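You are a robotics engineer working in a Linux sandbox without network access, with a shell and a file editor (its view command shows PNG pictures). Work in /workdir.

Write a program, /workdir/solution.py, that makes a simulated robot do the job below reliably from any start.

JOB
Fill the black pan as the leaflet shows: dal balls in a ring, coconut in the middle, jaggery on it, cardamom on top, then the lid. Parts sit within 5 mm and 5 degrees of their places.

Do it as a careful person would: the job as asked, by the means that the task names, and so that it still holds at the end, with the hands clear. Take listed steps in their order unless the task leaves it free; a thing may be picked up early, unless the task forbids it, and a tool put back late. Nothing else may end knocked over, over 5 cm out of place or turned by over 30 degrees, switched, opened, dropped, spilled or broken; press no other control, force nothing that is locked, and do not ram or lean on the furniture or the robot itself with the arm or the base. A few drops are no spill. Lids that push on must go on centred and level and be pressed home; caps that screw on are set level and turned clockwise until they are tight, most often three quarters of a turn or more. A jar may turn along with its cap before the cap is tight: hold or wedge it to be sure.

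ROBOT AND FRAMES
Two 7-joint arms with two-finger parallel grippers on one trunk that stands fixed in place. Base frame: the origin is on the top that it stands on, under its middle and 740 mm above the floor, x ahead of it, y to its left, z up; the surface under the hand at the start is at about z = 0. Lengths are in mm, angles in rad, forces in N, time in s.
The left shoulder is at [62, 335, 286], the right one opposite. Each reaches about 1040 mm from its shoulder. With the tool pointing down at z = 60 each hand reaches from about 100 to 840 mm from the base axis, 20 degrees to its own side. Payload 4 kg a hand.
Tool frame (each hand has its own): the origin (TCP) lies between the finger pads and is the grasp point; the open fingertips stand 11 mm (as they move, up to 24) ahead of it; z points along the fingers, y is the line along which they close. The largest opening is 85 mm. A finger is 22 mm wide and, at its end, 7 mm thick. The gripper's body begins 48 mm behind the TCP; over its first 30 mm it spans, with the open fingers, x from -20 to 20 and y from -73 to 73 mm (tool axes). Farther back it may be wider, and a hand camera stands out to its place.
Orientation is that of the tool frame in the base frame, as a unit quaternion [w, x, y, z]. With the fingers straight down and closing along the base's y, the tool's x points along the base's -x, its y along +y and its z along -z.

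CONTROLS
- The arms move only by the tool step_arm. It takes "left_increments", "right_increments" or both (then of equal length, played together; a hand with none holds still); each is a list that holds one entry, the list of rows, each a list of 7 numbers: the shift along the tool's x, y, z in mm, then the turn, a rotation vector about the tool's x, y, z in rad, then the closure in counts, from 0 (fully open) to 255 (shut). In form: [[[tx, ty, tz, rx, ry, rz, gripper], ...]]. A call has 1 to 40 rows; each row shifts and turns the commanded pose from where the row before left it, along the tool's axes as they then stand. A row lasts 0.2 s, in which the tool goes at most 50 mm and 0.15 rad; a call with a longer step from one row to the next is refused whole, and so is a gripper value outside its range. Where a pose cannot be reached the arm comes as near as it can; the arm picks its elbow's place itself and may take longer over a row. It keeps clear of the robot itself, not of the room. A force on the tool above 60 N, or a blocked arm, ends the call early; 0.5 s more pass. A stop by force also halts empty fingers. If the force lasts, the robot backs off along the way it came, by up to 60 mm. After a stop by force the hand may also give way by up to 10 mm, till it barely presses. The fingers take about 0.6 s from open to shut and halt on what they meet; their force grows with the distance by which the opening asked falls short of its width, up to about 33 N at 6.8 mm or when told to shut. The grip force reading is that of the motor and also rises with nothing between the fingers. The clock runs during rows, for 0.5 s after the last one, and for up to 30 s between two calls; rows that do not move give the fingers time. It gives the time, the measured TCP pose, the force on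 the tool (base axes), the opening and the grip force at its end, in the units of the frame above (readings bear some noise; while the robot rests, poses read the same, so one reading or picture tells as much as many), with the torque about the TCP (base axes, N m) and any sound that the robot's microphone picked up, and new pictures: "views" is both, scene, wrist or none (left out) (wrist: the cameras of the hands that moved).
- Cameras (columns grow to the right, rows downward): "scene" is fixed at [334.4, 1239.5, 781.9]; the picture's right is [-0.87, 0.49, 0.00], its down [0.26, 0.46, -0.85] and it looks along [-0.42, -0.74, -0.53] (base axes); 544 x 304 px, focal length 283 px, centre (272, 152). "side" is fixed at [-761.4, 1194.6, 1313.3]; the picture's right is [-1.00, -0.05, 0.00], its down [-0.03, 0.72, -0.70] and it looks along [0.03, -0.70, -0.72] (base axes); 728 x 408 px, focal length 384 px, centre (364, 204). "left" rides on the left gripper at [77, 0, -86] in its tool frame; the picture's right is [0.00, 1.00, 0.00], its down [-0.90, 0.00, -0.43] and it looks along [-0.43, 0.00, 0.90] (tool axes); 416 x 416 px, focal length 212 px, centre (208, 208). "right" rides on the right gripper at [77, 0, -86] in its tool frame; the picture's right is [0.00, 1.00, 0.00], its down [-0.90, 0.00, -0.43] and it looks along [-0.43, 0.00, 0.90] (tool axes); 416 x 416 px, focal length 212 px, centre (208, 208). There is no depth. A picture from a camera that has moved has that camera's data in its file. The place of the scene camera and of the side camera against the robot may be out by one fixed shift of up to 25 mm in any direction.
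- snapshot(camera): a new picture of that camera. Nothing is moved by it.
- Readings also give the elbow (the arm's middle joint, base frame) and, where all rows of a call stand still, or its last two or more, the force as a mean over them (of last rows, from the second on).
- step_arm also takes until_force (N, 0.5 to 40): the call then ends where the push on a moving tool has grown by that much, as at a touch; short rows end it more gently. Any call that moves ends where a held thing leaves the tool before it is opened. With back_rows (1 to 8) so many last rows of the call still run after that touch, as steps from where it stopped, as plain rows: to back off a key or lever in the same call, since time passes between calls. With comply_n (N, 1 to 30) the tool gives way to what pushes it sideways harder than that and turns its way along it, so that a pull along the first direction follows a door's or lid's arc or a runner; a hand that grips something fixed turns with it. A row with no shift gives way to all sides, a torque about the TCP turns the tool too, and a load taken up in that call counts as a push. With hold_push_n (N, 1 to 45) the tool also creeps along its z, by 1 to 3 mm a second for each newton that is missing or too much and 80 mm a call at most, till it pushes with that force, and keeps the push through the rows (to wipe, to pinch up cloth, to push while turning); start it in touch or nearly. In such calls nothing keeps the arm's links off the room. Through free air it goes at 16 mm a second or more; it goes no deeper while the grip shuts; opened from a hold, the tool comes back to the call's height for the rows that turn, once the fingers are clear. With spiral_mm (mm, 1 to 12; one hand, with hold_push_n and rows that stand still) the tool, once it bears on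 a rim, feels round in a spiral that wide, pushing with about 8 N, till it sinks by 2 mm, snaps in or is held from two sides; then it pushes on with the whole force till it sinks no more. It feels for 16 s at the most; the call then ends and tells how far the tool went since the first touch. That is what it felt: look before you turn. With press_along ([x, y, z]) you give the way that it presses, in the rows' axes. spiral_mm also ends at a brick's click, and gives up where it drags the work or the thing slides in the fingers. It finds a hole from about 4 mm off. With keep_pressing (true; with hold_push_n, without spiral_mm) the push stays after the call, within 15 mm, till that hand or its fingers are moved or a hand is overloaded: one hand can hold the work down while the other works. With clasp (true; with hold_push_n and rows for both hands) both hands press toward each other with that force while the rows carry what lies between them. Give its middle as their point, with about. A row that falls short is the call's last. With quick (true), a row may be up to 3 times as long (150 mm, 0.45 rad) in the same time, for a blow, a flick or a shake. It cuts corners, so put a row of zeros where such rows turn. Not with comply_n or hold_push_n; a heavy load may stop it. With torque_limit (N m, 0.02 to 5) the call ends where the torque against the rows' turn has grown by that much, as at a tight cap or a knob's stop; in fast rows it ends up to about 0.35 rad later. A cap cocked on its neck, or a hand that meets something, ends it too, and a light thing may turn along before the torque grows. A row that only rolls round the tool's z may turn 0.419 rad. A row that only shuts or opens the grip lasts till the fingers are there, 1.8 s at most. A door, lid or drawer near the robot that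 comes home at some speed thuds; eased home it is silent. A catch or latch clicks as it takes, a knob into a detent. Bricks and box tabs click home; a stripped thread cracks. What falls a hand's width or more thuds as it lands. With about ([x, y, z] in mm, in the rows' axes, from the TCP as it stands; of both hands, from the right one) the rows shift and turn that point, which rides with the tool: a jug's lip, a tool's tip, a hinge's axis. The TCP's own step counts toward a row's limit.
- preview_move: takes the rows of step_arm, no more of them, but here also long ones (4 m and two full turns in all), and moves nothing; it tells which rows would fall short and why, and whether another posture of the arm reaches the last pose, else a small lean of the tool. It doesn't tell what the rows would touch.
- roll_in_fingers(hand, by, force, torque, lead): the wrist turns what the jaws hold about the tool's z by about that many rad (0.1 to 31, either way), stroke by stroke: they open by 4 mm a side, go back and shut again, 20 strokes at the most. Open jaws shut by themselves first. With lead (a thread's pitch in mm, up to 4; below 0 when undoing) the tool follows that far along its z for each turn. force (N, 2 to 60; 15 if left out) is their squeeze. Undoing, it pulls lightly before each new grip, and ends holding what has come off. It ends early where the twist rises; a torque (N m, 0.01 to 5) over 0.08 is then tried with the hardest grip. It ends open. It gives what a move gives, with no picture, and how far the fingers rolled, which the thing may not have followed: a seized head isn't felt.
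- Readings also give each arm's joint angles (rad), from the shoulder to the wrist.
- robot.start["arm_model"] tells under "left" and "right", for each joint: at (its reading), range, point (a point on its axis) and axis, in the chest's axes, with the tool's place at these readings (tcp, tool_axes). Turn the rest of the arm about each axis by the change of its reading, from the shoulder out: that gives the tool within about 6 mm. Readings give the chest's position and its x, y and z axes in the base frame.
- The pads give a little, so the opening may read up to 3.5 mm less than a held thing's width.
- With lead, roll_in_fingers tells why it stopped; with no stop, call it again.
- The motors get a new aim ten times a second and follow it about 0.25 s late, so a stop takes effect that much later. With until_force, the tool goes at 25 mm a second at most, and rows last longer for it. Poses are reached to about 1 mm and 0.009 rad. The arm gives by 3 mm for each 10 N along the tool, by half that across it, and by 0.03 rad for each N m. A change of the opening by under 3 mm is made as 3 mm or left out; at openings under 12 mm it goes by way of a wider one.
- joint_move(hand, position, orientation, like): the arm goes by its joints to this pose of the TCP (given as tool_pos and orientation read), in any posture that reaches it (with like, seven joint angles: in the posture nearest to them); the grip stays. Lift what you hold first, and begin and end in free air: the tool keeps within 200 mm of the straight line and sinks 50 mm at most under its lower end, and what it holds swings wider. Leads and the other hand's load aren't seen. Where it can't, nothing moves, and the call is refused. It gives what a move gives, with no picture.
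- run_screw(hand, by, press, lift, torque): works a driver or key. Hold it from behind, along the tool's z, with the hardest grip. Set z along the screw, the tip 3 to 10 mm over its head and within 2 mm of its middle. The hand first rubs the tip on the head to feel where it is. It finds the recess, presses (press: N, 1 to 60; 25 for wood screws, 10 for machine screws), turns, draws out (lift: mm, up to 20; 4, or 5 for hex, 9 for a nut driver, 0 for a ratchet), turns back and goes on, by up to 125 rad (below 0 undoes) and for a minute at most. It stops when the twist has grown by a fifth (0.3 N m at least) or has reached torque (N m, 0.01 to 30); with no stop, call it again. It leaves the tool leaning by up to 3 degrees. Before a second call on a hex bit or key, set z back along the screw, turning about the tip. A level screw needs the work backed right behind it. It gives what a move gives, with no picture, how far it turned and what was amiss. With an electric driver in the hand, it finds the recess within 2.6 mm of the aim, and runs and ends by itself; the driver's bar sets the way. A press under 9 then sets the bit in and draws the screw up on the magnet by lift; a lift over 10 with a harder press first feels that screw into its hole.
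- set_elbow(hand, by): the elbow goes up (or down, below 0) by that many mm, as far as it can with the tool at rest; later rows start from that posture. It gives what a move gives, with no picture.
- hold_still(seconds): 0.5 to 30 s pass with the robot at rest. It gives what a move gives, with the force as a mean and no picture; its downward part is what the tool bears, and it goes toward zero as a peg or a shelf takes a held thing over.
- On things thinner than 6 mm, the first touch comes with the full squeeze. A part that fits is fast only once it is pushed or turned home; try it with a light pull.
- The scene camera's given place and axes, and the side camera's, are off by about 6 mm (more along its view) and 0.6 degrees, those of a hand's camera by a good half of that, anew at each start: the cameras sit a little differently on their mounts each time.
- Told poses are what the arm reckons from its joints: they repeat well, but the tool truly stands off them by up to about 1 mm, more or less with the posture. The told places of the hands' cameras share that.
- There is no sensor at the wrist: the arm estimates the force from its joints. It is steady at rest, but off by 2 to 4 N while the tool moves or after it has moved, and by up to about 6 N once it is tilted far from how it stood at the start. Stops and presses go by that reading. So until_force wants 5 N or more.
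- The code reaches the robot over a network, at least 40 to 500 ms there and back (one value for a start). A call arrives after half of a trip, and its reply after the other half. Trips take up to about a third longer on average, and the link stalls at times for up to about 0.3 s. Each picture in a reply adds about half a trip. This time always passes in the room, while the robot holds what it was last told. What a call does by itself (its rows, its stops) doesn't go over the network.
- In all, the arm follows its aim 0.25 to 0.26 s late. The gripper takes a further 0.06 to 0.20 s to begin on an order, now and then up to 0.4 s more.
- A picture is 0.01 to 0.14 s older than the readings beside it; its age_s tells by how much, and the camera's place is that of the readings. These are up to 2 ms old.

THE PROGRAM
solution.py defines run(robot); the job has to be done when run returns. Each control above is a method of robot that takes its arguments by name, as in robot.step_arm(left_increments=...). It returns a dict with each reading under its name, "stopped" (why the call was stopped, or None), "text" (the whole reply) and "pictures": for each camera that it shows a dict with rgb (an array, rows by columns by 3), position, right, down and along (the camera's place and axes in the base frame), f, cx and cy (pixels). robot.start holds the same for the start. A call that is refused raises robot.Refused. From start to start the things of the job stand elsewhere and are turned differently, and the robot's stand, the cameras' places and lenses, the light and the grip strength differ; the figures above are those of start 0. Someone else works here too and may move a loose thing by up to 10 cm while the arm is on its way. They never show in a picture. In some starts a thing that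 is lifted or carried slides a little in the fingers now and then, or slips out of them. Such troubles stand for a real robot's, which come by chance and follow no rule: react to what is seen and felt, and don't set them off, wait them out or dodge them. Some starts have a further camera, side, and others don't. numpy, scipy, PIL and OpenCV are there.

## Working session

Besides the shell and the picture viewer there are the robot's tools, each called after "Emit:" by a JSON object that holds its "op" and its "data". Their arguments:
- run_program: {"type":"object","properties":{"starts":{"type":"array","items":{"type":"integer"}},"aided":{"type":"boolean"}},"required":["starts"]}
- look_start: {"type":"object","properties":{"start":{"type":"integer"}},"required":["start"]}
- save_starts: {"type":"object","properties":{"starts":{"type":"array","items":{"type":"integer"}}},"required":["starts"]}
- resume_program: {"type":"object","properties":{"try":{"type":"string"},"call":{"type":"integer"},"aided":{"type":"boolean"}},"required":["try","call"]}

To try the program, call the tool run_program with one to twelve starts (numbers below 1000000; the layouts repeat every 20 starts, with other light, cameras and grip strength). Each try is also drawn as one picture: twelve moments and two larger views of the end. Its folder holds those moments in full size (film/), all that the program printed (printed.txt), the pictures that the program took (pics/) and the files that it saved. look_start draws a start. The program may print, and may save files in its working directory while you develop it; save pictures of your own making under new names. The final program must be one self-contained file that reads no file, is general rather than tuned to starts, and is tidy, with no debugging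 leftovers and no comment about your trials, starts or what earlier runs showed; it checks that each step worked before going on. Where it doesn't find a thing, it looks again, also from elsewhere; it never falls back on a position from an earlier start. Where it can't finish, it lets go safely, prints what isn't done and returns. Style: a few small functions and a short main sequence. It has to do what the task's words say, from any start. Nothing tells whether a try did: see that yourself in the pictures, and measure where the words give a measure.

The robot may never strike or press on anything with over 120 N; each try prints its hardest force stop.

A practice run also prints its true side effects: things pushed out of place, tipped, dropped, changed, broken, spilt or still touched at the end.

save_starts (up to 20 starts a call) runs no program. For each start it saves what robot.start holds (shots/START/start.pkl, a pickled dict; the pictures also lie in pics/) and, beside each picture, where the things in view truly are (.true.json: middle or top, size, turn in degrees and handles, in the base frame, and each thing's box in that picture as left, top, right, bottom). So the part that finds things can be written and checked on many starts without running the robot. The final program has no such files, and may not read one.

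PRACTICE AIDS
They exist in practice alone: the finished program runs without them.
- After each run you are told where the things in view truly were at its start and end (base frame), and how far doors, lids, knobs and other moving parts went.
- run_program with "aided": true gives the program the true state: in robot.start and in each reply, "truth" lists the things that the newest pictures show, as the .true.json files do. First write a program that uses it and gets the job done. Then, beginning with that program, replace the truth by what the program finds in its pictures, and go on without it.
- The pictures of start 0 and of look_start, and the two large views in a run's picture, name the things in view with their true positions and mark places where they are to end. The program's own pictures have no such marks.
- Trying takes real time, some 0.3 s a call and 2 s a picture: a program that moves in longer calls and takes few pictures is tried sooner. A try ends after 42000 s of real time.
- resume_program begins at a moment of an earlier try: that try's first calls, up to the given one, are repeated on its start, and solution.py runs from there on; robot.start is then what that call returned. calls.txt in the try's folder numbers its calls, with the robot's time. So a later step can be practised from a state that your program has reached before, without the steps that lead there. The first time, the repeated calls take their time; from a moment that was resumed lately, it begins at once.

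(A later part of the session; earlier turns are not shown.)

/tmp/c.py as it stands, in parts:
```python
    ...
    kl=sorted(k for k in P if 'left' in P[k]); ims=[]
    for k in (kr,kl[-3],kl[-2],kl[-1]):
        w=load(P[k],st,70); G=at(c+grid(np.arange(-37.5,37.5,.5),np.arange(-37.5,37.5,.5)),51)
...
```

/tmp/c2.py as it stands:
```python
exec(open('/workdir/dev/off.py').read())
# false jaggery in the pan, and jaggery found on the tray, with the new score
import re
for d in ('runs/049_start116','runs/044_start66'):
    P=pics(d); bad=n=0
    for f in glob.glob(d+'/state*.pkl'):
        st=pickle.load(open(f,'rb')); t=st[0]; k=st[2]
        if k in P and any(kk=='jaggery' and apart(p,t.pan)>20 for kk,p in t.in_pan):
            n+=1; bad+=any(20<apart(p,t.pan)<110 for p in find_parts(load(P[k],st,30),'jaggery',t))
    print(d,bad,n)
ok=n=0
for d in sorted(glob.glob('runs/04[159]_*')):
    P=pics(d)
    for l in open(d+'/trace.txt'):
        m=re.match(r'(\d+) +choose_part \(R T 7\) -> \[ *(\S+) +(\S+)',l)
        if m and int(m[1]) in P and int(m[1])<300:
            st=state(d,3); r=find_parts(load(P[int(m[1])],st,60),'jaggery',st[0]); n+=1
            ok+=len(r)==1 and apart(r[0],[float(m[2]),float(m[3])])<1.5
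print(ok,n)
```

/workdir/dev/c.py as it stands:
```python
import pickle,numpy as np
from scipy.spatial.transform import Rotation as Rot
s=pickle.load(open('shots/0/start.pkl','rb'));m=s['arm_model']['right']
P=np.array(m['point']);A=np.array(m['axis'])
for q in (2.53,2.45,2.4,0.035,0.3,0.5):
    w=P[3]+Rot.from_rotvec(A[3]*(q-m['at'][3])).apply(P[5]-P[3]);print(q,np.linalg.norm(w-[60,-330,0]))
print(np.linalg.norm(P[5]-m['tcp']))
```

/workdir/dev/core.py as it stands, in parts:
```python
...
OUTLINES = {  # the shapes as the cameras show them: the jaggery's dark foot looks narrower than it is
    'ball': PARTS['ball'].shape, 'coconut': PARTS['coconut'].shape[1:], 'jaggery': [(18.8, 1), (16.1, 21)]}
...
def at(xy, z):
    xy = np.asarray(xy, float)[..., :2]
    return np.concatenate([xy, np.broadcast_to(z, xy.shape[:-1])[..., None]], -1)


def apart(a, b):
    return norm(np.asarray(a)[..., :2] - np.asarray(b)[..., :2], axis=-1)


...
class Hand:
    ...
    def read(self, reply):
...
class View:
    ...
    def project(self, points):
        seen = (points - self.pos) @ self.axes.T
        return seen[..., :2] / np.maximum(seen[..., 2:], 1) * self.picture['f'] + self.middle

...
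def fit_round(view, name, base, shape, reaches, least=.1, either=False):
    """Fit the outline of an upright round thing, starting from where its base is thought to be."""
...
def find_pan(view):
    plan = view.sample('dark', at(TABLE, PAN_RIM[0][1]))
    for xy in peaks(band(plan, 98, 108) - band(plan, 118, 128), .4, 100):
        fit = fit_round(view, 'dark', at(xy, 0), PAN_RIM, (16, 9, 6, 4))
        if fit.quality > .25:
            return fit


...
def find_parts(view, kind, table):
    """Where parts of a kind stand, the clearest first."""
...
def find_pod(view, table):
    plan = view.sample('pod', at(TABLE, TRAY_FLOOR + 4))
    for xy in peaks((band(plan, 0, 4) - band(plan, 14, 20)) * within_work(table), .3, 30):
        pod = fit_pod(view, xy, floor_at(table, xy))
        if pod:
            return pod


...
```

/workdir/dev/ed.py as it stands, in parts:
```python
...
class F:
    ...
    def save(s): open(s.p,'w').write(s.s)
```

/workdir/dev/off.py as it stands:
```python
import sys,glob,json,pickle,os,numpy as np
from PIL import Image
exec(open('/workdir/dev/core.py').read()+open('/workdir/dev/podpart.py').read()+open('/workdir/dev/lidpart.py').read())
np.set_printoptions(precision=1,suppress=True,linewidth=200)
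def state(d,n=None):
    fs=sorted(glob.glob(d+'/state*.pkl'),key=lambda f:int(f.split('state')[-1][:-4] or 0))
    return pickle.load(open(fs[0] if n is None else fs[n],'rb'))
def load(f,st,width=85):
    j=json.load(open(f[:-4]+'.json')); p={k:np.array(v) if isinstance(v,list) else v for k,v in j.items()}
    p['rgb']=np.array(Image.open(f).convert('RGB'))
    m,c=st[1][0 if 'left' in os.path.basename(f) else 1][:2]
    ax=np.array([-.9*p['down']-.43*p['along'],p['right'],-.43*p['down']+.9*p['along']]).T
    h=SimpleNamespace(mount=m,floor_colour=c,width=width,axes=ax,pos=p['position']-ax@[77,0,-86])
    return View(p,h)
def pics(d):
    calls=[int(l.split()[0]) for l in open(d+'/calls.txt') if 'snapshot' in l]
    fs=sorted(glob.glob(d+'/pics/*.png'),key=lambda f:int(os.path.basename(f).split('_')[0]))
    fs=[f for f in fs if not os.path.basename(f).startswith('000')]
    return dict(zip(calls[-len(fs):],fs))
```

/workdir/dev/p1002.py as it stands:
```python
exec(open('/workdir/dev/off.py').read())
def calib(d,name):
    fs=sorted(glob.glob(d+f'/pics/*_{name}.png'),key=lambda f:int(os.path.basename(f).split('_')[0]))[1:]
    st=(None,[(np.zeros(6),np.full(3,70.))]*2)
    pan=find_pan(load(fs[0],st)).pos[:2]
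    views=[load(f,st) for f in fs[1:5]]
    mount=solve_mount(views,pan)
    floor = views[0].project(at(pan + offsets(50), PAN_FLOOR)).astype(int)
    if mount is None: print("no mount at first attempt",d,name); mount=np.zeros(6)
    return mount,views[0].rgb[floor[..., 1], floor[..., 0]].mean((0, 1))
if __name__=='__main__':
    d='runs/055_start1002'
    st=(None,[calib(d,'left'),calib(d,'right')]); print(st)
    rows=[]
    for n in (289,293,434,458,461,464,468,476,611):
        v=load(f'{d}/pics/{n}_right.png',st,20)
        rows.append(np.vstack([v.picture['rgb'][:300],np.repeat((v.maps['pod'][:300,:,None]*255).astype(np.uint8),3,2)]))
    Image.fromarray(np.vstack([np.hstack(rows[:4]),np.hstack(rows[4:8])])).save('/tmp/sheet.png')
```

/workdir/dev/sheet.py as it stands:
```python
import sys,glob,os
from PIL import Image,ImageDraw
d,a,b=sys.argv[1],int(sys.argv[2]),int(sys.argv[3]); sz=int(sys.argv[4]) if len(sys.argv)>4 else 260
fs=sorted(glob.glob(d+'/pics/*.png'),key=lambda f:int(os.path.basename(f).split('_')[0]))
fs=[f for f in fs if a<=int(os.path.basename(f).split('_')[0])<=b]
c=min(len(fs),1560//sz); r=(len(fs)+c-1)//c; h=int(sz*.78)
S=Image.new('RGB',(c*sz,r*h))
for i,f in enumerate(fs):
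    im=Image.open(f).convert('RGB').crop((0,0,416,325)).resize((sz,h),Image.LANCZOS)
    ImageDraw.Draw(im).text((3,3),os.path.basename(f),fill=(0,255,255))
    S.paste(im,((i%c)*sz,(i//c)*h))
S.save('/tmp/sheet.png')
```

View /tmp/sheet.png

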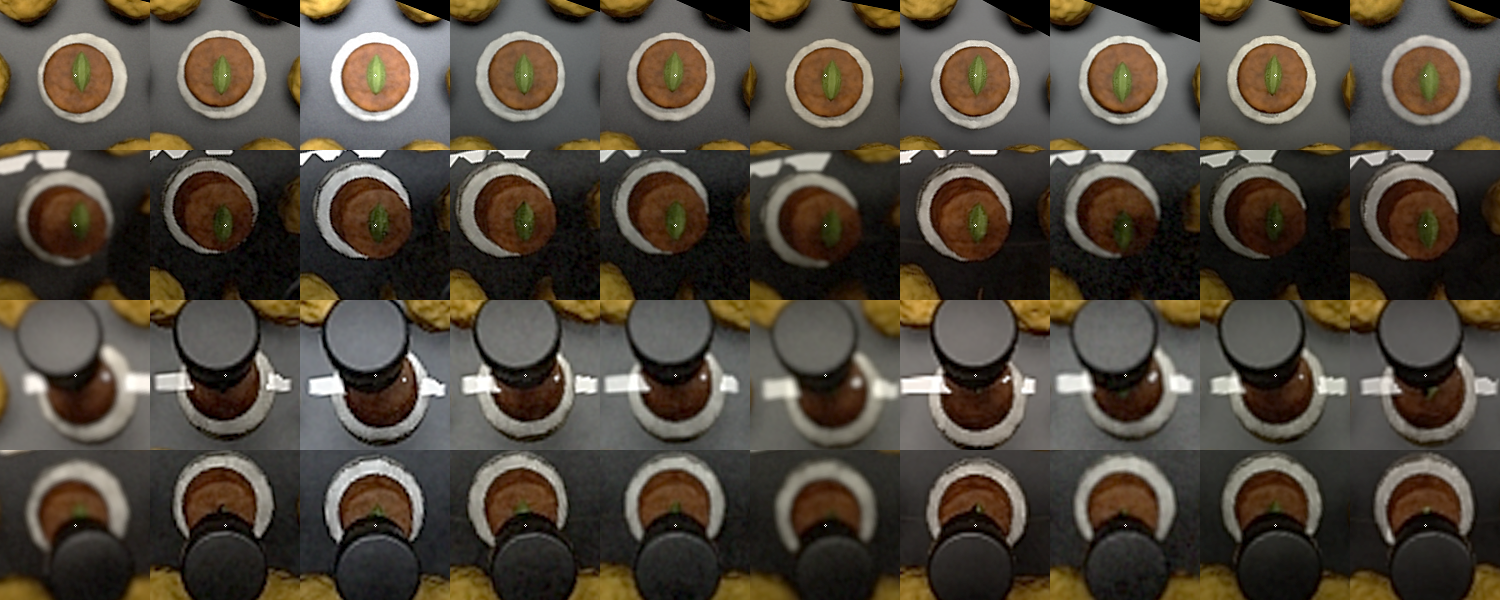

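Emit:
{"op": "run_program", "data": {"starts": [3000,3002,3004,3006,3008,3010,3012,3014,3016,3018]}}

```text
start 3000: the program ran to its end; ended at 671 s after 393 calls; force stops 0; side effects: none; picture: runs/059_start3000/film.png
truly, at the start (base frame, mm): black puran pan middle [403.0, 67.0, 25.0], turned -90.0 degrees; dal ball middle [274.0, -159.0, 21.0], turned 88.0 degrees; dal ball middle [272.0, -234.0, 21.0], turned 138.0 degrees; dal ball middle [349.0, -161.0, 21.0], turned -172.0 degrees; dal ball middle [347.0, -236.0, 21.0], turned -122.0 degrees; dal ball middle [424.0, -164.0, 21.0], turned -72.0 degrees; dal ball middle [422.0, -239.0, 21.0], turned -22.0 degrees; coconut cake middle [408.0, -339.0, 14.0], turned 88.0 degrees; jaggery block middle [322.0, -313.0, 15.0], turned 88.0 degrees; glass lid middle [357.0, 322.0, 34.0], turned -90.0 degrees; ingredient tray middle [346.0, -261.0, 9.0], turned -92.0 degrees; puran leaflet middle [644.0, -96.0, 133.0], turned -90.0 degrees; orange t-shirt middle [378.0, -568.0, 36.0], its own corners (two of the hem, then the upper outer ends) [[373.0, -489.0, 5.0], [381.0, -561.0, 5.0], [279.0, -617.0, 5.0], [454.0, -513.0, 5.0]], the middle of its top edge [355.0, -652.0, 9.0], 21% lying open; washing basket middle [368.0, -565.0, 40.0], turned -180.0 degrees
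truly, at the end (base frame, mm): black puran pan middle [403.0, 67.0, 25.0], turned -90.0 degrees; dal ball middle [427.0, 67.0, 22.0], turned 118.0 degrees; dal ball middle [309.0, -3.0, 22.0], turned -163.0 degrees; dal ball middle [370.0, 103.0, 22.0], turned 142.0 degrees; dal ball middle [370.0, -36.0, 22.0], turned -167.0 degrees; dal ball middle [309.0, 67.0, 22.0], turned -99.0 degrees; dal ball middle [429.0, -2.0, 22.0], turned -15.0 degrees; coconut cake middle [367.0, 31.0, 15.0], turned 139.0 degrees; jaggery block middle [368.0, 33.0, 36.0], turned 134.0 degrees; glass lid middle [370.0, 32.0, 76.0], turned -89.0 degrees; orange t-shirt middle [378.0, -568.0, 36.0], its own corners (two of the hem, then the upper outer ends) [[373.0, -489.0, 5.0], [381.0, -561.0, 5.0], [279.0, -617.0, 5.0], [454.0, -513.0, 5.0]], the middle of its top edge [355.0, -652.0, 9.0], 21% lying open; washing basket middle [368.0, -565.0, 40.0], turned -180.0 degrees; red napkin middle [393.0, 579.0, 15.0], its own corners [[360.0, 550.0, 1.0], [303.0, 609.0, 7.0], [362.0, 640.0, 3.0], [485.0, 483.0, 1.0]], 33% lying open; ingredient tray middle [345.0, -262.0, 9.0], turned -92.0 degrees

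start 3002: the program ran to its end; ended at 655 s after 340 calls; force stops 0; side effects: none; picture: runs/059_start3002/film.png
truly, at the start (base frame, mm): black puran pan middle [402.0, 64.0, 25.0], turned -91.0 degrees; dal ball middle [283.0, -160.0, 21.0], turned 90.0 degrees; dal ball middle [283.0, -235.0, 21.0], turned 140.0 degrees; dal ball middle [358.0, -160.0, 21.0], turned -170.0 degrees; dal ball middle [358.0, -235.0, 21.0], turned -120.0 degrees; dal ball middle [433.0, -160.0, 21.0], turned -70.0 degrees; dal ball middle [433.0, -235.0, 21.0], turned -20.0 degrees; coconut cake middle [423.0, -335.0, 14.0], turned 90.0 degrees; jaggery block middle [336.0, -312.0, 15.0], turned 90.0 degrees; large cardamom middle [334.0, -381.0, 8.0], turned 141.0 degrees; glass lid middle [360.0, 319.0, 34.0], turned -91.0 degrees; ingredient tray middle [358.0, -260.0, 9.0], turned -90.0 degrees; puran leaflet middle [640.0, -104.0, 133.0], turned -91.0 degrees; orange t-shirt middle [378.0, -568.0, 36.0], its own corners (two of the hem, then the upper outer ends) [[373.0, -489.0, 5.0], [381.0, -561.0, 5.0], [279.0, -617.0, 5.0], [454.0, -513.0, 5.0]], the middle of its top edge [355.0, -652.0, 9.0], 21% lying open; washing basket middle [368.0, -565.0, 40.0], turned -180.0 degrees
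truly, at the end (base frame, mm): black puran pan middle [402.0, 64.0, 25.0], turned -91.0 degrees; dal ball middle [307.0, 64.0, 22.0], turned 61.0 degrees; dal ball middle [425.0, -6.0, 22.0], turned 138.0 degrees; dal ball middle [366.0, 99.0, 22.0], turned 145.0 degrees; dal ball middle [366.0, -40.0, 22.0], turned -154.0 degrees; dal ball middle [427.0, 62.0, 22.0], turned -47.0 degrees; dal ball middle [306.0, -7.0, 22.0], turned 38.0 degrees; coconut cake middle [365.0, 28.0, 15.0], turned 140.0 degrees; jaggery block middle [366.0, 28.0, 36.0], turned 136.0 degrees; glass lid middle [367.0, 28.0, 76.0], turned -91.0 degrees; orange t-shirt middle [378.0, -568.0, 36.0], its own corners (two of the hem, then the upper outer ends) [[373.0, -489.0, 5.0], [381.0, -561.0, 5.0], [279.0, -617.0, 5.0], [454.0, -513.0, 5.0]], the middle of its top edge [355.0, -652.0, 9.0], 21% lying open; washing basket middle [368.0, -565.0, 40.0], turned -180.0 degrees; red napkin middle [393.0, 579.0, 15.0], its own corners [[360.0, 550.0, 1.0], [303.0, 609.0, 7.0], [362.0, 640.0, 3.0], [485.0, 483.0, 1.0]], 33% lying open; ingredient tray middle [358.0, -260.0, 9.0], turned -90.0 degrees
truly, parts that move: poli box left side turns from 90 (shut) to 0 (open) degrees: 0 at the start, 0 to 0 on the way, 0 at the end

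start 3004: the program ran to its end; ended at 740 s after 373 calls; force stops 0; side effects: none; picture: runs/059_start3004/film.png
truly, at the start (base frame, mm): black puran pan middle [358.0, 113.0, 25.0], turned -90.0 degrees; dal ball middle [226.0, -115.0, 21.0], turned 90.0 degrees; dal ball middle [225.0, -190.0, 21.0], turned 140.0 degrees; dal ball middle [301.0, -115.0, 21.0], turned -170.0 degrees; dal ball middle [300.0, -190.0, 21.0], turned -120.0 degrees; dal ball middle [376.0, -116.0, 21.0], turned -70.0 degrees; dal ball middle [375.0, -191.0, 21.0], turned -20.0 degrees; coconut cake middle [364.0, -291.0, 14.0], turned 90.0 degrees; jaggery block middle [278.0, -267.0, 15.0], turned 90.0 degrees; glass lid middle [315.0, 368.0, 34.0], turned -90.0 degrees; puran leaflet middle [596.0, -54.0, 133.0], turned -90.0 degrees; ingredient tray middle [300.0, -215.0, 9.0], turned -90.0 degrees; orange t-shirt middle [327.0, -518.0, 36.0], its own corners (two of the hem, then the upper outer ends) [[323.0, -439.0, 5.0], [331.0, -511.0, 5.0], [229.0, -567.0, 5.0], [404.0, -463.0, 5.0]], the middle of its top edge [305.0, -602.0, 9.0], 21% lying open; washing basket middle [318.0, -515.0, 40.0], turned 180.0 degrees
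truly, at the end (base frame, mm): black puran pan middle [358.0, 113.0, 25.0], turned -90.0 degrees; dal ball middle [382.0, 112.0, 22.0], turned 121.0 degrees; dal ball middle [263.0, 114.0, 22.0], turned 104.0 degrees; dal ball middle [382.0, 43.0, 22.0], turned -155.0 degrees; dal ball middle [262.0, 45.0, 22.0], turned -59.0 degrees; dal ball middle [323.0, 147.0, 22.0], turned -153.0 degrees; dal ball middle [322.0, 9.0, 22.0], turned -73.0 degrees; coconut cake middle [321.0, 78.0, 15.0], turned 137.0 degrees; jaggery block middle [321.0, 79.0, 36.0], turned 92.0 degrees; glass lid middle [322.0, 76.0, 76.0], turned -91.0 degrees; orange t-shirt middle [327.0, -518.0, 36.0], its own corners (two of the hem, then the upper outer ends) [[323.0, -439.0, 5.0], [331.0, -511.0, 5.0], [229.0, -567.0, 5.0], [404.0, -463.0, 5.0]], the middle of its top edge [305.0, -602.0, 9.0], 21% lying open; washing basket middle [318.0, -515.0, 40.0], turned 180.0 degrees; red napkin middle [343.0, 629.0, 15.0], its own corners [[310.0, 599.0, 1.0], [253.0, 659.0, 7.0], [312.0, 690.0, 3.0], [435.0, 533.0, 1.0]], 33% lying open; ingredient tray middle [300.0, -215.0, 9.0], turned -90.0 degrees

start 3006: the program ran to its end; ended at 742 s after 328 calls; force stops 0; side effects: none; picture: runs/059_start3006/film.png
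truly, at the start (base frame, mm): black puran pan middle [403.0, 85.0, 25.0], turned -90.0 degrees; dal ball middle [267.0, -168.0, 21.0], turned 94.0 degrees; dal ball middle [273.0, -243.0, 21.0], turned 144.0 degrees; dal ball middle [341.0, -162.0, 21.0], turned -166.0 degrees; dal ball middle [347.0, -237.0, 21.0], turned -116.0 degrees; dal ball middle [416.0, -156.0, 21.0], turned -66.0 degrees; dal ball middle [422.0, -231.0, 21.0], turned -16.0 degrees; coconut cake middle [420.0, -332.0, 14.0], turned 94.0 degrees; jaggery block middle [331.0, -316.0, 15.0], turned 94.0 degrees; large cardamom middle [333.0, -385.0, 8.0], turned 137.0 degrees; glass lid middle [358.0, 340.0, 34.0], turned -90.0 degrees; puran leaflet middle [643.0, -80.0, 133.0], turned -90.0 degrees; orange t-shirt middle [378.0, -568.0, 36.0], its own corners (two of the hem, then the upper outer ends) [[373.0, -489.0, 5.0], [381.0, -561.0, 5.0], [279.0, -617.0, 5.0], [454.0, -513.0, 5.0]], the middle of its top edge [355.0, -652.0, 9.0], 21% lying open; ingredient tray middle [349.0, -262.0, 9.0], turned -86.0 degrees; washing basket middle [368.0, -565.0, 40.0], turned -180.0 degrees
truly, at the end (base frame, mm): black puran pan middle [403.0, 85.0, 25.0], turned -90.0 degrees; dal ball middle [307.0, 83.0, 22.0], turned 66.0 degrees; dal ball middle [427.0, 17.0, 22.0], turned 116.0 degrees; dal ball middle [367.0, 119.0, 22.0], turned 151.0 degrees; dal ball middle [369.0, -21.0, 22.0], turned -158.0 degrees; dal ball middle [428.0, 84.0, 22.0], turned -43.0 degrees; dal ball middle [308.0, 14.0, 22.0], turned 44.0 degrees; coconut cake middle [366.0, 49.0, 15.0], turned 176.0 degrees; jaggery block middle [366.0, 50.0, 36.0], turned 142.0 degrees; glass lid middle [366.0, 48.0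, 76.0], turned -90.0 degrees; orange t-shirt middle [378.0, -568.0, 36.0], its own corners (two of the hem, then the upper outer ends) [[373.0, -489.0, 5.0], [381.0, -561.0, 5.0], [279.0, -617.0, 5.0], [454.0, -513.0, 5.0]], the middle of its top edge [355.0, -652.0, 9.0], 21% lying open; washing basket middle [368.0, -565.0, 40.0], turned -180.0 degrees; red napkin middle [393.0, 579.0, 15.0], its own corners [[360.0, 550.0, 1.0], [303.0, 609.0, 7.0], [362.0, 640.0, 3.0], [485.0, 483.0, 1.0]], 33% lying open; ingredient tray middle [349.0, -262.0, 9.0], turned -86.0 degrees

start 3008: the program ran to its end; ended at 622 s after 355 calls; force stops 0; side effects: none; picture: runs/059_start3008/film.png
truly, at the start (base frame, mm): black puran pan middle [411.0, 118.0, 25.0], turned -92.0 degrees; dal ball middle [286.0, -121.0, 21.0], turned 89.0 degrees; dal ball middle [284.0, -196.0, 21.0], turned 139.0 degrees; dal ball middle [361.0, -123.0, 21.0], turned -171.0 degrees; dal ball middle [359.0, -198.0, 21.0], turned -121.0 degrees; dal ball middle [436.0, -125.0, 21.0], turned -71.0 degrees; dal ball middle [434.0, -200.0, 21.0], turned -21.0 degrees; coconut cake middle [422.0, -299.0, 14.0], turned 89.0 degrees; jaggery block middle [336.0, -275.0, 15.0], turned 89.0 degrees; large cardamom middle [288.0, -303.0, 8.0], turned -110.0 degrees; glass lid middle [373.0, 374.0, 34.0], turned -92.0 degrees; puran leaflet middle [647.0, -53.0, 133.0], turned -92.0 degrees; ingredient tray middle [359.0, -223.0, 9.0], turned -91.0 degrees; orange t-shirt middle [378.0, -518.0, 36.0], its own corners (two of the hem, then the upper outer ends) [[373.0, -439.0, 5.0], [381.0, -511.0, 5.0], [279.0, -567.0, 5.0], [454.0, -463.0, 5.0]], the middle of its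 top edge [355.0, -602.0, 9.0], 21% lying open; washing basket middle [368.0, -515.0, 40.0], turned -180.0 degrees
truly, at the end (base frame, mm): black puran pan middle [411.0, 118.0, 25.0], turned -92.0 degrees; dal ball middle [435.0, 119.0, 22.0], turned 116.0 degrees; dal ball middle [315.0, 52.0, 22.0], turned -157.0 degrees; dal ball middle [376.0, 154.0, 22.0], turned 152.0 degrees; dal ball middle [374.0, 14.0, 22.0], turned -168.0 degrees; dal ball middle [316.0, 120.0, 22.0], turned -60.0 degrees; dal ball middle [434.0, 49.0, 22.0], turned -16.0 degrees; coconut cake middle [375.0, 85.0, 15.0], turned 136.0 degrees; jaggery block middle [375.0, 85.0, 36.0], turned 129.0 degrees; glass lid middle [373.0, 85.0, 76.0], turned -94.0 degrees; orange t-shirt middle [378.0, -518.0, 36.0], its own corners (two of the hem, then the upper outer ends) [[373.0, -439.0, 5.0], [381.0, -511.0, 5.0], [279.0, -567.0, 5.0], [454.0, -463.0, 5.0]], the middle of its top edge [355.0, -602.0, 9.0], 21% lying open; washing basket middle [368.0, -515.0, 40.0], turned -180.0 degrees; red napkin middle [393.0, 629.0, 15.0], its own corners [[360.0, 600.0, 1.0], [303.0, 659.0, 7.0], [362.0, 690.0, 3.0], [485.0, 533.0, 1.0]], 33% lying open; ingredient tray middle [360.0, -224.0, 9.0], turned -91.0 degrees

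start 3010: the program ran to its end; ended at 1019 s after 552 calls; force stops 0; side effects: none; picture: runs/059_start3010/film.png
truly, at the start (base frame, mm): black puran pan middle [411.0, 124.0, 25.0], turned -90.0 degrees; dal ball middle [283.0, -110.0, 21.0], turned 90.0 degrees; dal ball middle [283.0, -185.0, 21.0], turned 140.0 degrees; dal ball middle [358.0, -110.0, 21.0], turned -170.0 degrees; dal ball middle [358.0, -185.0, 21.0], turned -120.0 degrees; dal ball middle [433.0, -110.0, 21.0], turned -70.0 degrees; dal ball middle [433.0, -185.0, 21.0], turned -20.0 degrees; coconut cake middle [423.0, -285.0, 14.0], turned 90.0 degrees; jaggery block middle [336.0, -262.0, 15.0], turned 90.0 degrees; large cardamom middle [267.0, -347.0, 8.0], turned -90.0 degrees; glass lid middle [366.0, 379.0, 34.0], turned -90.0 degrees; ingredient tray middle [358.0, -210.0, 9.0], turned -90.0 degrees; puran leaflet middle [651.0, -41.0, 133.0], turned -90.0 degrees; orange t-shirt middle [378.0, -518.0, 36.0], its own corners (two of the hem, then the upper outer ends) [[373.0, -439.0, 5.0], [381.0, -511.0, 5.0], [279.0, -567.0, 5.0], [454.0, -463.0, 5.0]], the middle of its top edge [355.0, -602.0, 9.0], 21% lying open; washing basket middle [368.0, -515.0, 40.0], turned -180.0 degrees
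truly, at the end (base frame, mm): black puran pan middle [376.0, 180.0, 25.0], turned -88.0 degrees; dal ball middle [402.0, 111.0, 22.0], turned 3.0 degrees; dal ball middle [282.0, 177.0, 22.0], turned 114.0 degrees; dal ball middle [403.0, 179.0, 22.0], turned -17.0 degrees; dal ball middle [282.0, 107.0, 22.0], turned -52.0 degrees; dal ball middle [339.0, 212.0, 22.0], turned -157.0 degrees; dal ball middle [345.0, 75.0, 22.0], turned -78.0 degrees; coconut cake middle [339.0, 145.0, 15.0], turned 80.0 degrees; jaggery block middle [341.0, 144.0, 36.0], turned 136.0 degrees; glass lid middle [342.0, 142.0, 76.0], turned -90.0 degrees; orange t-shirt middle [378.0, -518.0, 36.0], its own corners (two of the hem, then the upper outer ends) [[373.0, -439.0, 5.0], [381.0, -511.0, 5.0], [279.0, -567.0, 5.0], [454.0, -463.0, 5.0]], the middle of its top edge [355.0, -602.0, 9.0], 21% lying open; washing basket middle [368.0, -515.0, 40.0], turned -180.0 degrees; red napkin middle [393.0, 629.0, 15.0], its own corners [[360.0, 600.0, 1.0], [303.0, 659.0, 7.0], [362.0, 690.0, 3.0], [485.0, 533.0, 1.0]], 33% lying open; ingredient tray middle [361.0, -208.0, 9.0], turned -89.0 degrees

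start 3012: the program ran to its end; ended at 633 s after 357 calls; force stops 0; side effects: none; picture: runs/059_start3012/film.png
truly, at the start (base frame, mm): black puran pan middle [360.0, 151.0, 25.0], turned -92.0 degrees; dal ball middle [213.0, -111.0, 21.0], turned 95.0 degrees; dal ball middle [220.0, -186.0, 21.0], turned 145.0 degrees; dal ball middle [288.0, -104.0, 21.0], turned -165.0 degrees; dal ball middle [295.0, -179.0, 21.0], turned -115.0 degrees; dal ball middle [363.0, -98.0, 21.0], turned -65.0 degrees; dal ball middle [369.0, -173.0, 21.0], turned -15.0 degrees; coconut cake middle [368.0, -273.0, 14.0], turned 95.0 degrees; jaggery block middle [280.0, -258.0, 15.0], turned 95.0 degrees; large cardamom middle [313.0, -330.0, 8.0], turned 10.0 degrees; glass lid middle [323.0, 407.0, 34.0], turned -92.0 degrees; ingredient tray middle [297.0, -204.0, 9.0], turned -85.0 degrees; puran leaflet middle [596.0, -21.0, 133.0], turned -92.0 degrees; orange t-shirt middle [327.0, -518.0, 36.0], its own corners (two of the hem, then the upper outer ends) [[323.0, -439.0, 5.0], [331.0, -511.0, 5.0], [229.0, -567.0, 5.0], [404.0, -463.0, 5.0]], the middle of its top edge [305.0, -602.0, 9.0], 21% lying open; washing basket middle [318.0, -515.0, 40.0], turned 180.0 degrees
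truly, at the end (base frame, mm): black puran pan middle [360.0, 151.0, 25.0], turned -92.0 degrees; dal ball middle [265.0, 152.0, 22.0], turned 67.0 degrees; dal ball middle [383.0, 79.0, 22.0], turned 95.0 degrees; dal ball middle [326.0, 185.0, 22.0], turned 153.0 degrees; dal ball middle [322.0, 47.0, 22.0], turned -172.0 degrees; dal ball middle [385.0, 149.0, 22.0], turned -36.0 degrees; dal ball middle [264.0, 84.0, 22.0], turned 42.0 degrees; coconut cake middle [322.0, 117.0, 15.0], turned 134.0 degrees; jaggery block middle [323.0, 116.0, 36.0], turned 136.0 degrees; glass lid middle [326.0, 116.0, 76.0], turned -91.0 degrees; orange t-shirt middle [327.0, -518.0, 36.0], its own corners (two of the hem, then the upper outer ends) [[323.0, -439.0, 5.0], [331.0, -511.0, 5.0], [229.0, -567.0, 5.0], [404.0, -463.0, 5.0]], the middle of its top edge [305.0, -602.0, 9.0], 21% lying open; washing basket middle [318.0, -515.0, 40.0], turned 180.0 degrees; red napkin middle [343.0, 629.0, 15.0], its own corners [[310.0, 599.0, 1.0], [253.0, 659.0, 7.0], [312.0, 690.0, 3.0], [435.0, 533.0, 1.0]], 33% lying open; ingredient tray middle [297.0, -204.0, 9.0], turned -85.0 degrees

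start 3014: the program ran to its end; ended at 923 s after 438 calls; force stops 0; side effects: none; picture: runs/059_start3014/film.png
truly, at the start (base frame, mm): black puran pan middle [410.0, 65.0, 25.0], turned -90.0 degrees; dal ball middle [283.0, -160.0, 21.0], turned 90.0 degrees; dal ball middle [283.0, -235.0, 21.0], turned 140.0 degrees; dal ball middle [358.0, -160.0, 21.0], turned -170.0 degrees; dal ball middle [358.0, -235.0, 21.0], turned -120.0 degrees; dal ball middle [433.0, -160.0, 21.0], turned -70.0 degrees; dal ball middle [433.0, -235.0, 21.0], turned -20.0 degrees; coconut cake middle [423.0, -335.0, 14.0], turned 90.0 degrees; jaggery block middle [336.0, -312.0, 15.0], turned 90.0 degrees; large cardamom middle [335.0, -422.0, 4.0], turned 112.0 degrees; glass lid middle [365.0, 320.0, 34.0], turned -90.0 degrees; puran leaflet middle [651.0, -99.0, 133.0], turned -90.0 degrees; ingredient tray middle [358.0, -260.0, 9.0], turned -90.0 degrees; orange t-shirt middle [378.0, -568.0, 36.0], its own corners (two of the hem, then the upper outer ends) [[373.0, -489.0, 5.0], [381.0, -561.0, 5.0], [279.0, -617.0, 5.0], [454.0, -513.0, 5.0]], the middle of its top edge [355.0, -652.0, 9.0], 21% lying open; washing basket middle [368.0, -565.0, 40.0], turned -180.0 degrees
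truly, at the end (base frame, mm): black puran pan middle [410.0, 65.0, 25.0], turned -90.0 degrees; dal ball middle [315.0, 63.0, 22.0], turned 59.0 degrees; dal ball middle [436.0, -4.0, 22.0], turned 138.0 degrees; dal ball middle [374.0, 100.0, 22.0], turned 144.0 degrees; dal ball middle [377.0, -38.0, 22.0], turned -155.0 degrees; dal ball middle [436.0, 65.0, 22.0], turned -48.0 degrees; dal ball middle [318.0, -5.0, 22.0], turned 36.0 degrees; coconut cake middle [376.0, 30.0, 15.0], turned 109.0 degrees; jaggery block middle [376.0, 31.0, 36.0], turned 136.0 degrees; glass lid middle [376.0, 27.0, 76.0], turned -90.0 degrees; orange t-shirt middle [378.0, -568.0, 36.0], its own corners (two of the hem, then the upper outer ends) [[373.0, -489.0, 5.0], [381.0, -561.0, 5.0], [279.0, -617.0, 5.0], [454.0, -513.0, 5.0]], the middle of its top edge [355.0, -652.0, 9.0], 21% lying open; washing basket middle [368.0, -565.0, 40.0], turned -180.0 degrees; red napkin middle [393.0, 579.0, 15.0], its own corners [[360.0, 550.0, 1.0], [303.0, 609.0, 7.0], [362.0, 640.0, 3.0], [485.0, 483.0, 1.0]], 33% lying open; ingredient tray middle [361.0, -259.0, 9.0], turned -91.0 degrees

start 3016: the program ran to its end; ended at 940 s after 445 calls; force stops 0; side effects: none; picture: runs/059_start3016/film.png
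truly, at the start (base frame, mm): black puran pan middle [338.0, 203.0, 25.0], turned -91.0 degrees; dal ball middle [233.0, -60.0, 21.0], turned 90.0 degrees; dal ball middle [233.0, -135.0, 21.0], turned 140.0 degrees; dal ball middle [308.0, -60.0, 21.0], turned -170.0 degrees; dal ball middle [308.0, -135.0, 21.0], turned -120.0 degrees; dal ball middle [383.0, -60.0, 21.0], turned -70.0 degrees; dal ball middle [383.0, -135.0, 21.0], turned -20.0 degrees; coconut cake middle [373.0, -235.0, 14.0], turned 90.0 degrees; jaggery block middle [286.0, -212.0, 15.0], turned 90.0 degrees; large cardamom middle [251.0, -321.0, 4.0], turned 73.0 degrees; glass lid middle [298.0, 459.0, 34.0], turned -91.0 degrees; puran leaflet middle [574.0, 33.0, 133.0], turned -91.0 degrees; ingredient tray middle [308.0, -160.0, 9.0], turned -90.0 degrees
truly, at the end (base frame, mm): black puran pan middle [338.0, 203.0, 25.0], turned -91.0 degrees; dal ball middle [303.0, 238.0, 22.0], turned -1.0 degrees; dal ball middle [301.0, 100.0, 22.0], turned 72.0 degrees; dal ball middle [362.0, 134.0, 22.0], turned -135.0 degrees; dal ball middle [242.0, 136.0, 22.0], turned -60.0 degrees; dal ball middle [363.0, 203.0, 22.0], turned -39.0 degrees; dal ball middle [243.0, 204.0, 22.0], turned -10.0 degrees; coconut cake middle [303.0, 170.0, 15.0], turned 137.0 degrees; jaggery block middle [303.0, 169.0, 36.0], turned 126.0 degrees; glass lid middle [303.0, 167.0, 76.0], turned -91.0 degrees; orange t-shirt middle [327.0, -468.0, 36.0], its own corners (two of the hem, then the upper outer ends) [[323.0, -389.0, 5.0], [331.0, -461.0, 5.0], [229.0, -517.0, 5.0], [404.0, -413.0, 5.0]], the middle of its top edge [305.0, -552.0, 9.0], 21% lying open; washing basket middle [318.0, -465.0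, 40.0], turned -180.0 degrees; red napkin middle [343.0, 679.0, 15.0], its own corners [[310.0, 650.0, 1.0], [253.0, 709.0, 7.0], [312.0, 740.0, 3.0], [435.0, 583.0, 1.0]], 33% lying open; ingredient tray middle [308.0, -159.0, 9.0], turned -90.0 degrees

start 3018: the program ran to its end; ended at 676 s after 375 calls; force stops 0; side effects: none; picture: runs/059_start3018/film.png
truly, at the start (base frame, mm): black puran pan middle [409.0, 74.0, 25.0], turned -90.0 degrees; dal ball middle [283.0, -160.0, 21.0], turned 90.0 degrees; dal ball middle [283.0, -235.0, 21.0], turned 140.0 degrees; dal ball middle [358.0, -160.0, 21.0], turned -170.0 degrees; dal ball middle [358.0, -235.0, 21.0], turned -120.0 degrees; dal ball middle [433.0, -160.0, 21.0], turned -70.0 degrees; dal ball middle [433.0, -235.0, 21.0], turned -20.0 degrees; coconut cake middle [423.0, -335.0, 14.0], turned 90.0 degrees; jaggery block middle [336.0, -312.0, 15.0], turned 90.0 degrees; large cardamom middle [414.0, -397.0, 9.0], turned 164.0 degrees; glass lid middle [366.0, 330.0, 34.0], turned -90.0 degrees; puran leaflet middle [648.0, -92.0, 133.0], turned -90.0 degrees; ingredient tray middle [358.0, -260.0, 9.0], turned -90.0 degrees; orange t-shirt middle [378.0, -568.0, 36.0], its own corners (two of the hem, then the upper outer ends) [[373.0, -489.0, 5.0], [381.0, -561.0, 5.0], [279.0, -617.0, 5.0], [454.0, -513.0, 5.0]], the middle of its top edge [355.0, -652.0, 9.0], 21% lying open; washing basket middle [368.0, -565.0, 40.0], turned -180.0 degrees
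truly, at the end (base frame, mm): black puran pan middle [409.0, 74.0, 25.0], turned -90.0 degrees; dal ball middle [314.0, 75.0, 22.0], turned 60.0 degrees; dal ball middle [433.0, 4.0, 22.0], turned 151.0 degrees; dal ball middle [373.0, 109.0, 22.0], turned 145.0 degrees; dal ball middle [374.0, -30.0, 22.0], turned -103.0 degrees; dal ball middle [432.0, 74.0, 22.0], turned -47.0 degrees; dal ball middle [313.0, 5.0, 22.0], turned 38.0 degrees; coconut cake middle [374.0, 40.0, 15.0], turned 130.0 degrees; jaggery block middle [372.0, 41.0, 36.0], turned 137.0 degrees; glass lid middle [374.0, 37.0, 76.0], turned -91.0 degrees; orange t-shirt middle [378.0, -568.0, 36.0], its own corners (two of the hem, then the upper outer ends) [[373.0, -489.0, 5.0], [381.0, -561.0, 5.0], [279.0, -617.0, 5.0], [454.0, -513.0, 5.0]], the middle of its top edge [355.0, -652.0, 9.0], 21% lying open; washing basket middle [368.0, -565.0, 40.0], turned -180.0 degrees; red napkin middle [393.0, 579.0, 15.0], its own corners [[360.0, 550.0, 1.0], [303.0, 609.0, 7.0], [362.0, 640.0, 3.0], [485.0, 483.0, 1.0]], 33% lying open; ingredient tray middle [358.0, -260.0, 9.0], turned -90.0 degrees
```

```bash
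cd /workdir; cat runs/059_*/printed.txt; python3 - <<'EOF'
s=open('/tmp/c.py').read()
i=s.index('END={'); j=s.index('cols=[]')
s=s[:i]+'''END={3000:((403,67,-90),[(427,67),(309,-3),(370,103),(370,-36),(309,67),(429,-2)],(367,31),(368,33),(370,32)),
3002:((402,64,-91),[(307,64),(425,-6),(366,99),(366,-40),(427,62),(306,-7)],(365,28),(366,28),(367,28)),
3004:((358,113,-90),[(382,112),(263,114),(382,43),(262,45),(323,147),(322,9)],(321,78),(321,79),(322,76)),
3006:((403,85,-90),[(307,83),(427,17),(367,119),(369,-21),(428,84),(308,14)],(366,49),(366,50),(366,48)),
3008:((411,118,-92),[(435,119),(315,52),(376,154),(374,14),(316,120),(434,49)],(375,85),(375,85),(373,85)),
3010:((376,180,-88),[(402,111),(282,177),(403,179),(282,107),(339,212),(345,75)],(339,145),(341,144),(342,142)),
3012:((360,151,-92),[(265,152),(383,79),(326,185),(322,47),(385,149),(264,84)],(322,117),(323,116),(326,116)),
3014:((410,65,-90),[(315,63),(436,-4),(374,100),(377,-38),(436,65),(318,-5)],(376,30),(376,31),(376,27)),
3016:((338,203,-91),[(303,238),(301,100),(362,134),(242,136),(363,203),(243,204)],(303,170),(303,169),(303,167)),
3018:((409,74,-90),[(314,75),(433,4),(373,109),(374,-30),(432,74),(313,5)],(374,40),(372,41),(374,37))}
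'''+s[j:].replace('058_','059_').replace('(kr,kl[-3],kl[-2],kl[-1])','(kr,kl[-3],kl[-1])')
open('/tmp/c2.py','w').write(s)
EOF
python3 /tmp/c2.py
cat > /tmp/d.py <<'EOF'
__name__='x'
exec(open('/workdir/dev/p1002.py').read())
# what the pan held at each survey of each try
for d in sorted(glob.glob('runs/058_*')+glob.glob('runs/059_*')):
    import io,contextlib
    with contextlib.redirect_stdout(io.StringIO()): st=(None,[calib(d,'left'),calib(d,'right')])
    P=pics(d); out=''; t=SimpleNamespace(pan=None,tray=SimpleNamespace(pos=np.array([350.,-260]),yaw=0)); last=None
    for k,f in sorted(P.items()):
        if 'right' not in f or k<70: continue
        z=json.load(open(f[:-4]+'.json'))['position'][2]
        if abs(z-276)>4: continue
        v=load(f,st,50); p=find_pan(v)
        if not p: continue
        t.pan=p.pos[:2]; nb=sum(apart(b,t.pan)<110 for b in find_parts(v,'ball',t))
        c=fit_round(v,'light',at(t.pan,4.9),OUTLINES['coconut'],(14,7,3)).quality>.45
        j=fit_round(v,'jaggery',at(t.pan,24.9),OUTLINES['jaggery'],(14,7,4)).quality>.45
        pod=find_pod(v,t); pod=pod and apart(pod.pos,t.pan)<120
        out+=' '+('MOVED ' if last is not None and apart(last,t.pan)>8 else '')+str(nb)+'c'*int(c)+'j'*int(j)+'p'*bool(pod); last=t.pan
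    print(d[9:],out)
EOF
python3 /tmp/d.py
```

```text
3000 balls max 2.8 coconut 1.4 jaggery 1.0 lid 2.0 pod 3.7 mm -0.0 deg
3002 balls max 3.2 coconut 2.1 jaggery 1.7 lid 1.7 pod 2.8 mm 1.7 deg
3004 balls max 1.9 coconut 2.0 jaggery 2.2 lid 2.2 pod 2.3 mm -0.7 deg
3006 balls max 2.2 coconut 2.2 jaggery 2.0 lid 2.8 pod 1.5 mm 0.2 deg
3008 balls max 2.5 coconut 0.8 jaggery 0.8 lid 2.0 pod 2.2 mm 1.0 deg
3010 balls max 2.6 coconut 3.5 jaggery 1.3 lid 1.8 pod 0.4 mm -0.8 deg
3012 balls max 1.8 coconut 1.8 jaggery 1.5 lid 2.5 pod 2.8 mm 0.2 deg
3014 balls max 2.8 coconut 1.0 jaggery 1.4 lid 3.2 pod 0.8 mm 0.8 deg
3016 balls max 1.0 coconut 1.5 jaggery 0.7 lid 1.7 pod 1.9 mm 0.7 deg
3018 balls max 1.8 coconut 1.0 jaggery 2.8 lid 2.0 pod 1.8 mm 0.4 deg
start2001  1p 2p 3p 3p 4 5p 6p 6cp 6cjp 6cj 5cj 5cj 5cj 5cj 5cjp 5cj 6cjp 6cj 6cjp 6cjp
start2003  1 1p 2 3p 4p 5p 6 6c 6cj 6cj 6cj 6cjp 6cjp
start2005  1p 2p 3p 4 5 6 6c 6cj 6cj 6cjp
start2007  1 2 3 4p 5 6 6c 6cj 6cj 6cj 6cjp
start2009  1 2 3 4 5 6 6cp 6cjp 6cj 6cj 6cjp
start2011  1 2p 3 4 5 6 6 6cp 6cj 6cj 6cjp
start2013  1 2 3 4 5 6 6c 6cj 6cj 6cj 6cj 6cjp 6cjp
start2015  1 2 3 4 5 6 6c 6cj 6cjp
start2017  1 2 3 4 5 6 6c 6cj 6cj 6cjp
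start2019  1p 2p 3p 3 4p 5 6 6cp 6cjp 6cjp
start3000  1 2 3 4 5 6 6c 6cj 6cj 6cj 6cjp
start3002  1 2p 3 4 5 6 6cp 6cjp 6cjp
start3004  1p 1 2p 3p 4p 5p 6p 6cp 6cjp 6cj 6cjp
start3006  1 2 3 4 5 6 6c 6cj 6cjp
start3008  1 2p 3p 4 5p 6 6c 6cjp 6cj 6cjp
start3010  0p 0p 0 1 2p 3 4 5p 6p 6cp 6cjp 6cj 6cjp 6cjp 6cjp
start3012  1p 2p 3p 4p 5p 6p 6cp 6cjp 6cjp
start3014  1 2 3 4 5 6 6c 6cj 6cj 6cj 6cjp
start3016  1 1 2 3 4 5 6 6c 6cj 6cj 6cj 6cjp
start3018  1 2 3 4 4 5 6 6c 6cj 6cj 6cjp
```

View /tmp/sheet.png

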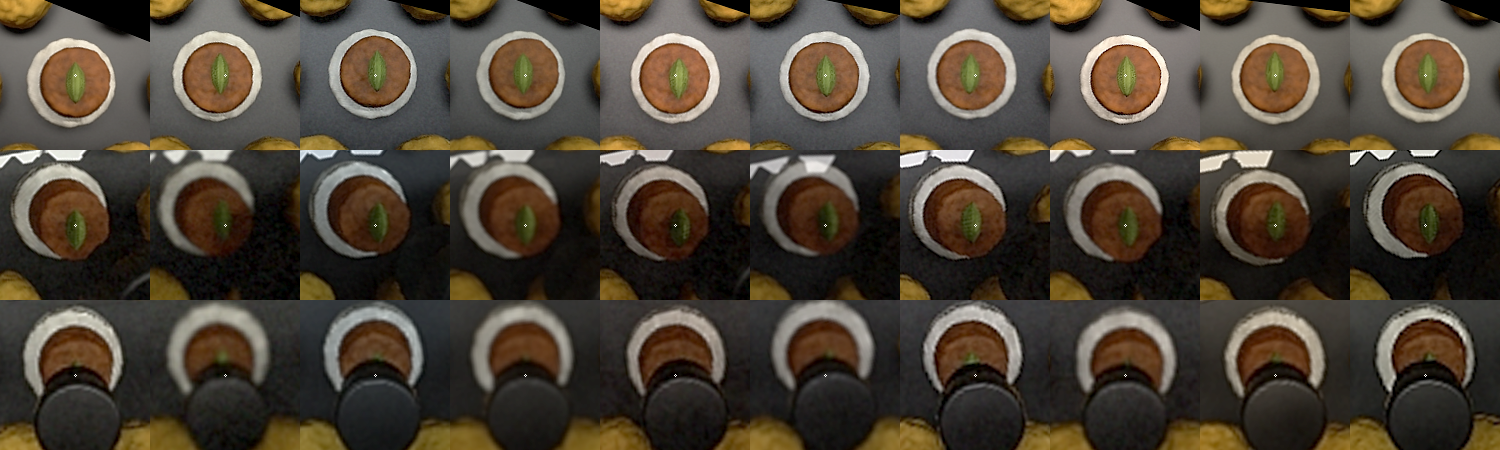

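```bash
cd /workdir; cat > /tmp/d2.py <<'EOF'
__name__='x'
exec(open('/workdir/dev/p1002.py').read())
ims=[]
for d in ('runs/058_start2001','runs/059_start3012','runs/059_start3004'):
    st=(None,[calib(d,'left'),calib(d,'right')])
    P=pics(d); t=SimpleNamespace(pan=None,tray=SimpleNamespace(pos=np.array([350.,-260]),yaw=0)); n=0
    for k,f in sorted(P.items()):
        if 'right' not in f or k<70: continue
        z=json.load(open(f[:-4]+'.json'))['position'][2]
        if abs(z-276)>4: continue
        v=load(f,st,50); p=find_pan(v)
        if not p: continue
        t.pan=p.pos[:2]; pod=find_pod(v,t)
        if pod and apart(pod.pos,t.pan)<120:
            n+=1
            if n in (1,3,7): print(d,os.path.basename(f),pod.pos[:2]-t.pan,v.project(pod.pos))
            if n==3:
                a=v.picture['rgb'][:300].copy(); cv2.circle(a,tuple(v.project(pod.pos).astype(int).tolist()),14,(0,255,255))
                ims.append(np.vstack([a,np.repeat((v.maps['pod'][:300,:,None]*255).astype(np.uint8),3,2)]))
Image.fromarray(np.hstack(ims)).save('/tmp/sheet2.png')
EOF
python3 /tmp/d2.py; python3 dev/sheet.py runs/058_start2001 290 530 220
```

```text
runs/058_start2001 100_right.png [103.7 -54.4] [216.2 229.5]
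runs/058_start2001 162_right.png [-33.7 -99.9] [129.9 174.9]
runs/058_start2001 276_right.png [ 49.5 -97.2] [170.7 217.8]
runs/059_start3012 114_right.png [103.3 -27. ] [237.4 222.5]
runs/059_start3012 177_right.png [102.2 -25.6] [238.7 221. ]
runs/059_start3012 296_right.png [106.5  33.1] [273.9 201.2]
runs/059_start3004 108_right.png [74.2 72.7] [288.9 163.1]
runs/059_start3004 175_right.png [ 59.4 -87.1] [183.1 219. ]
runs/059_start3004 273_right.png [87.3  0.1] [246.6 201.8]
```

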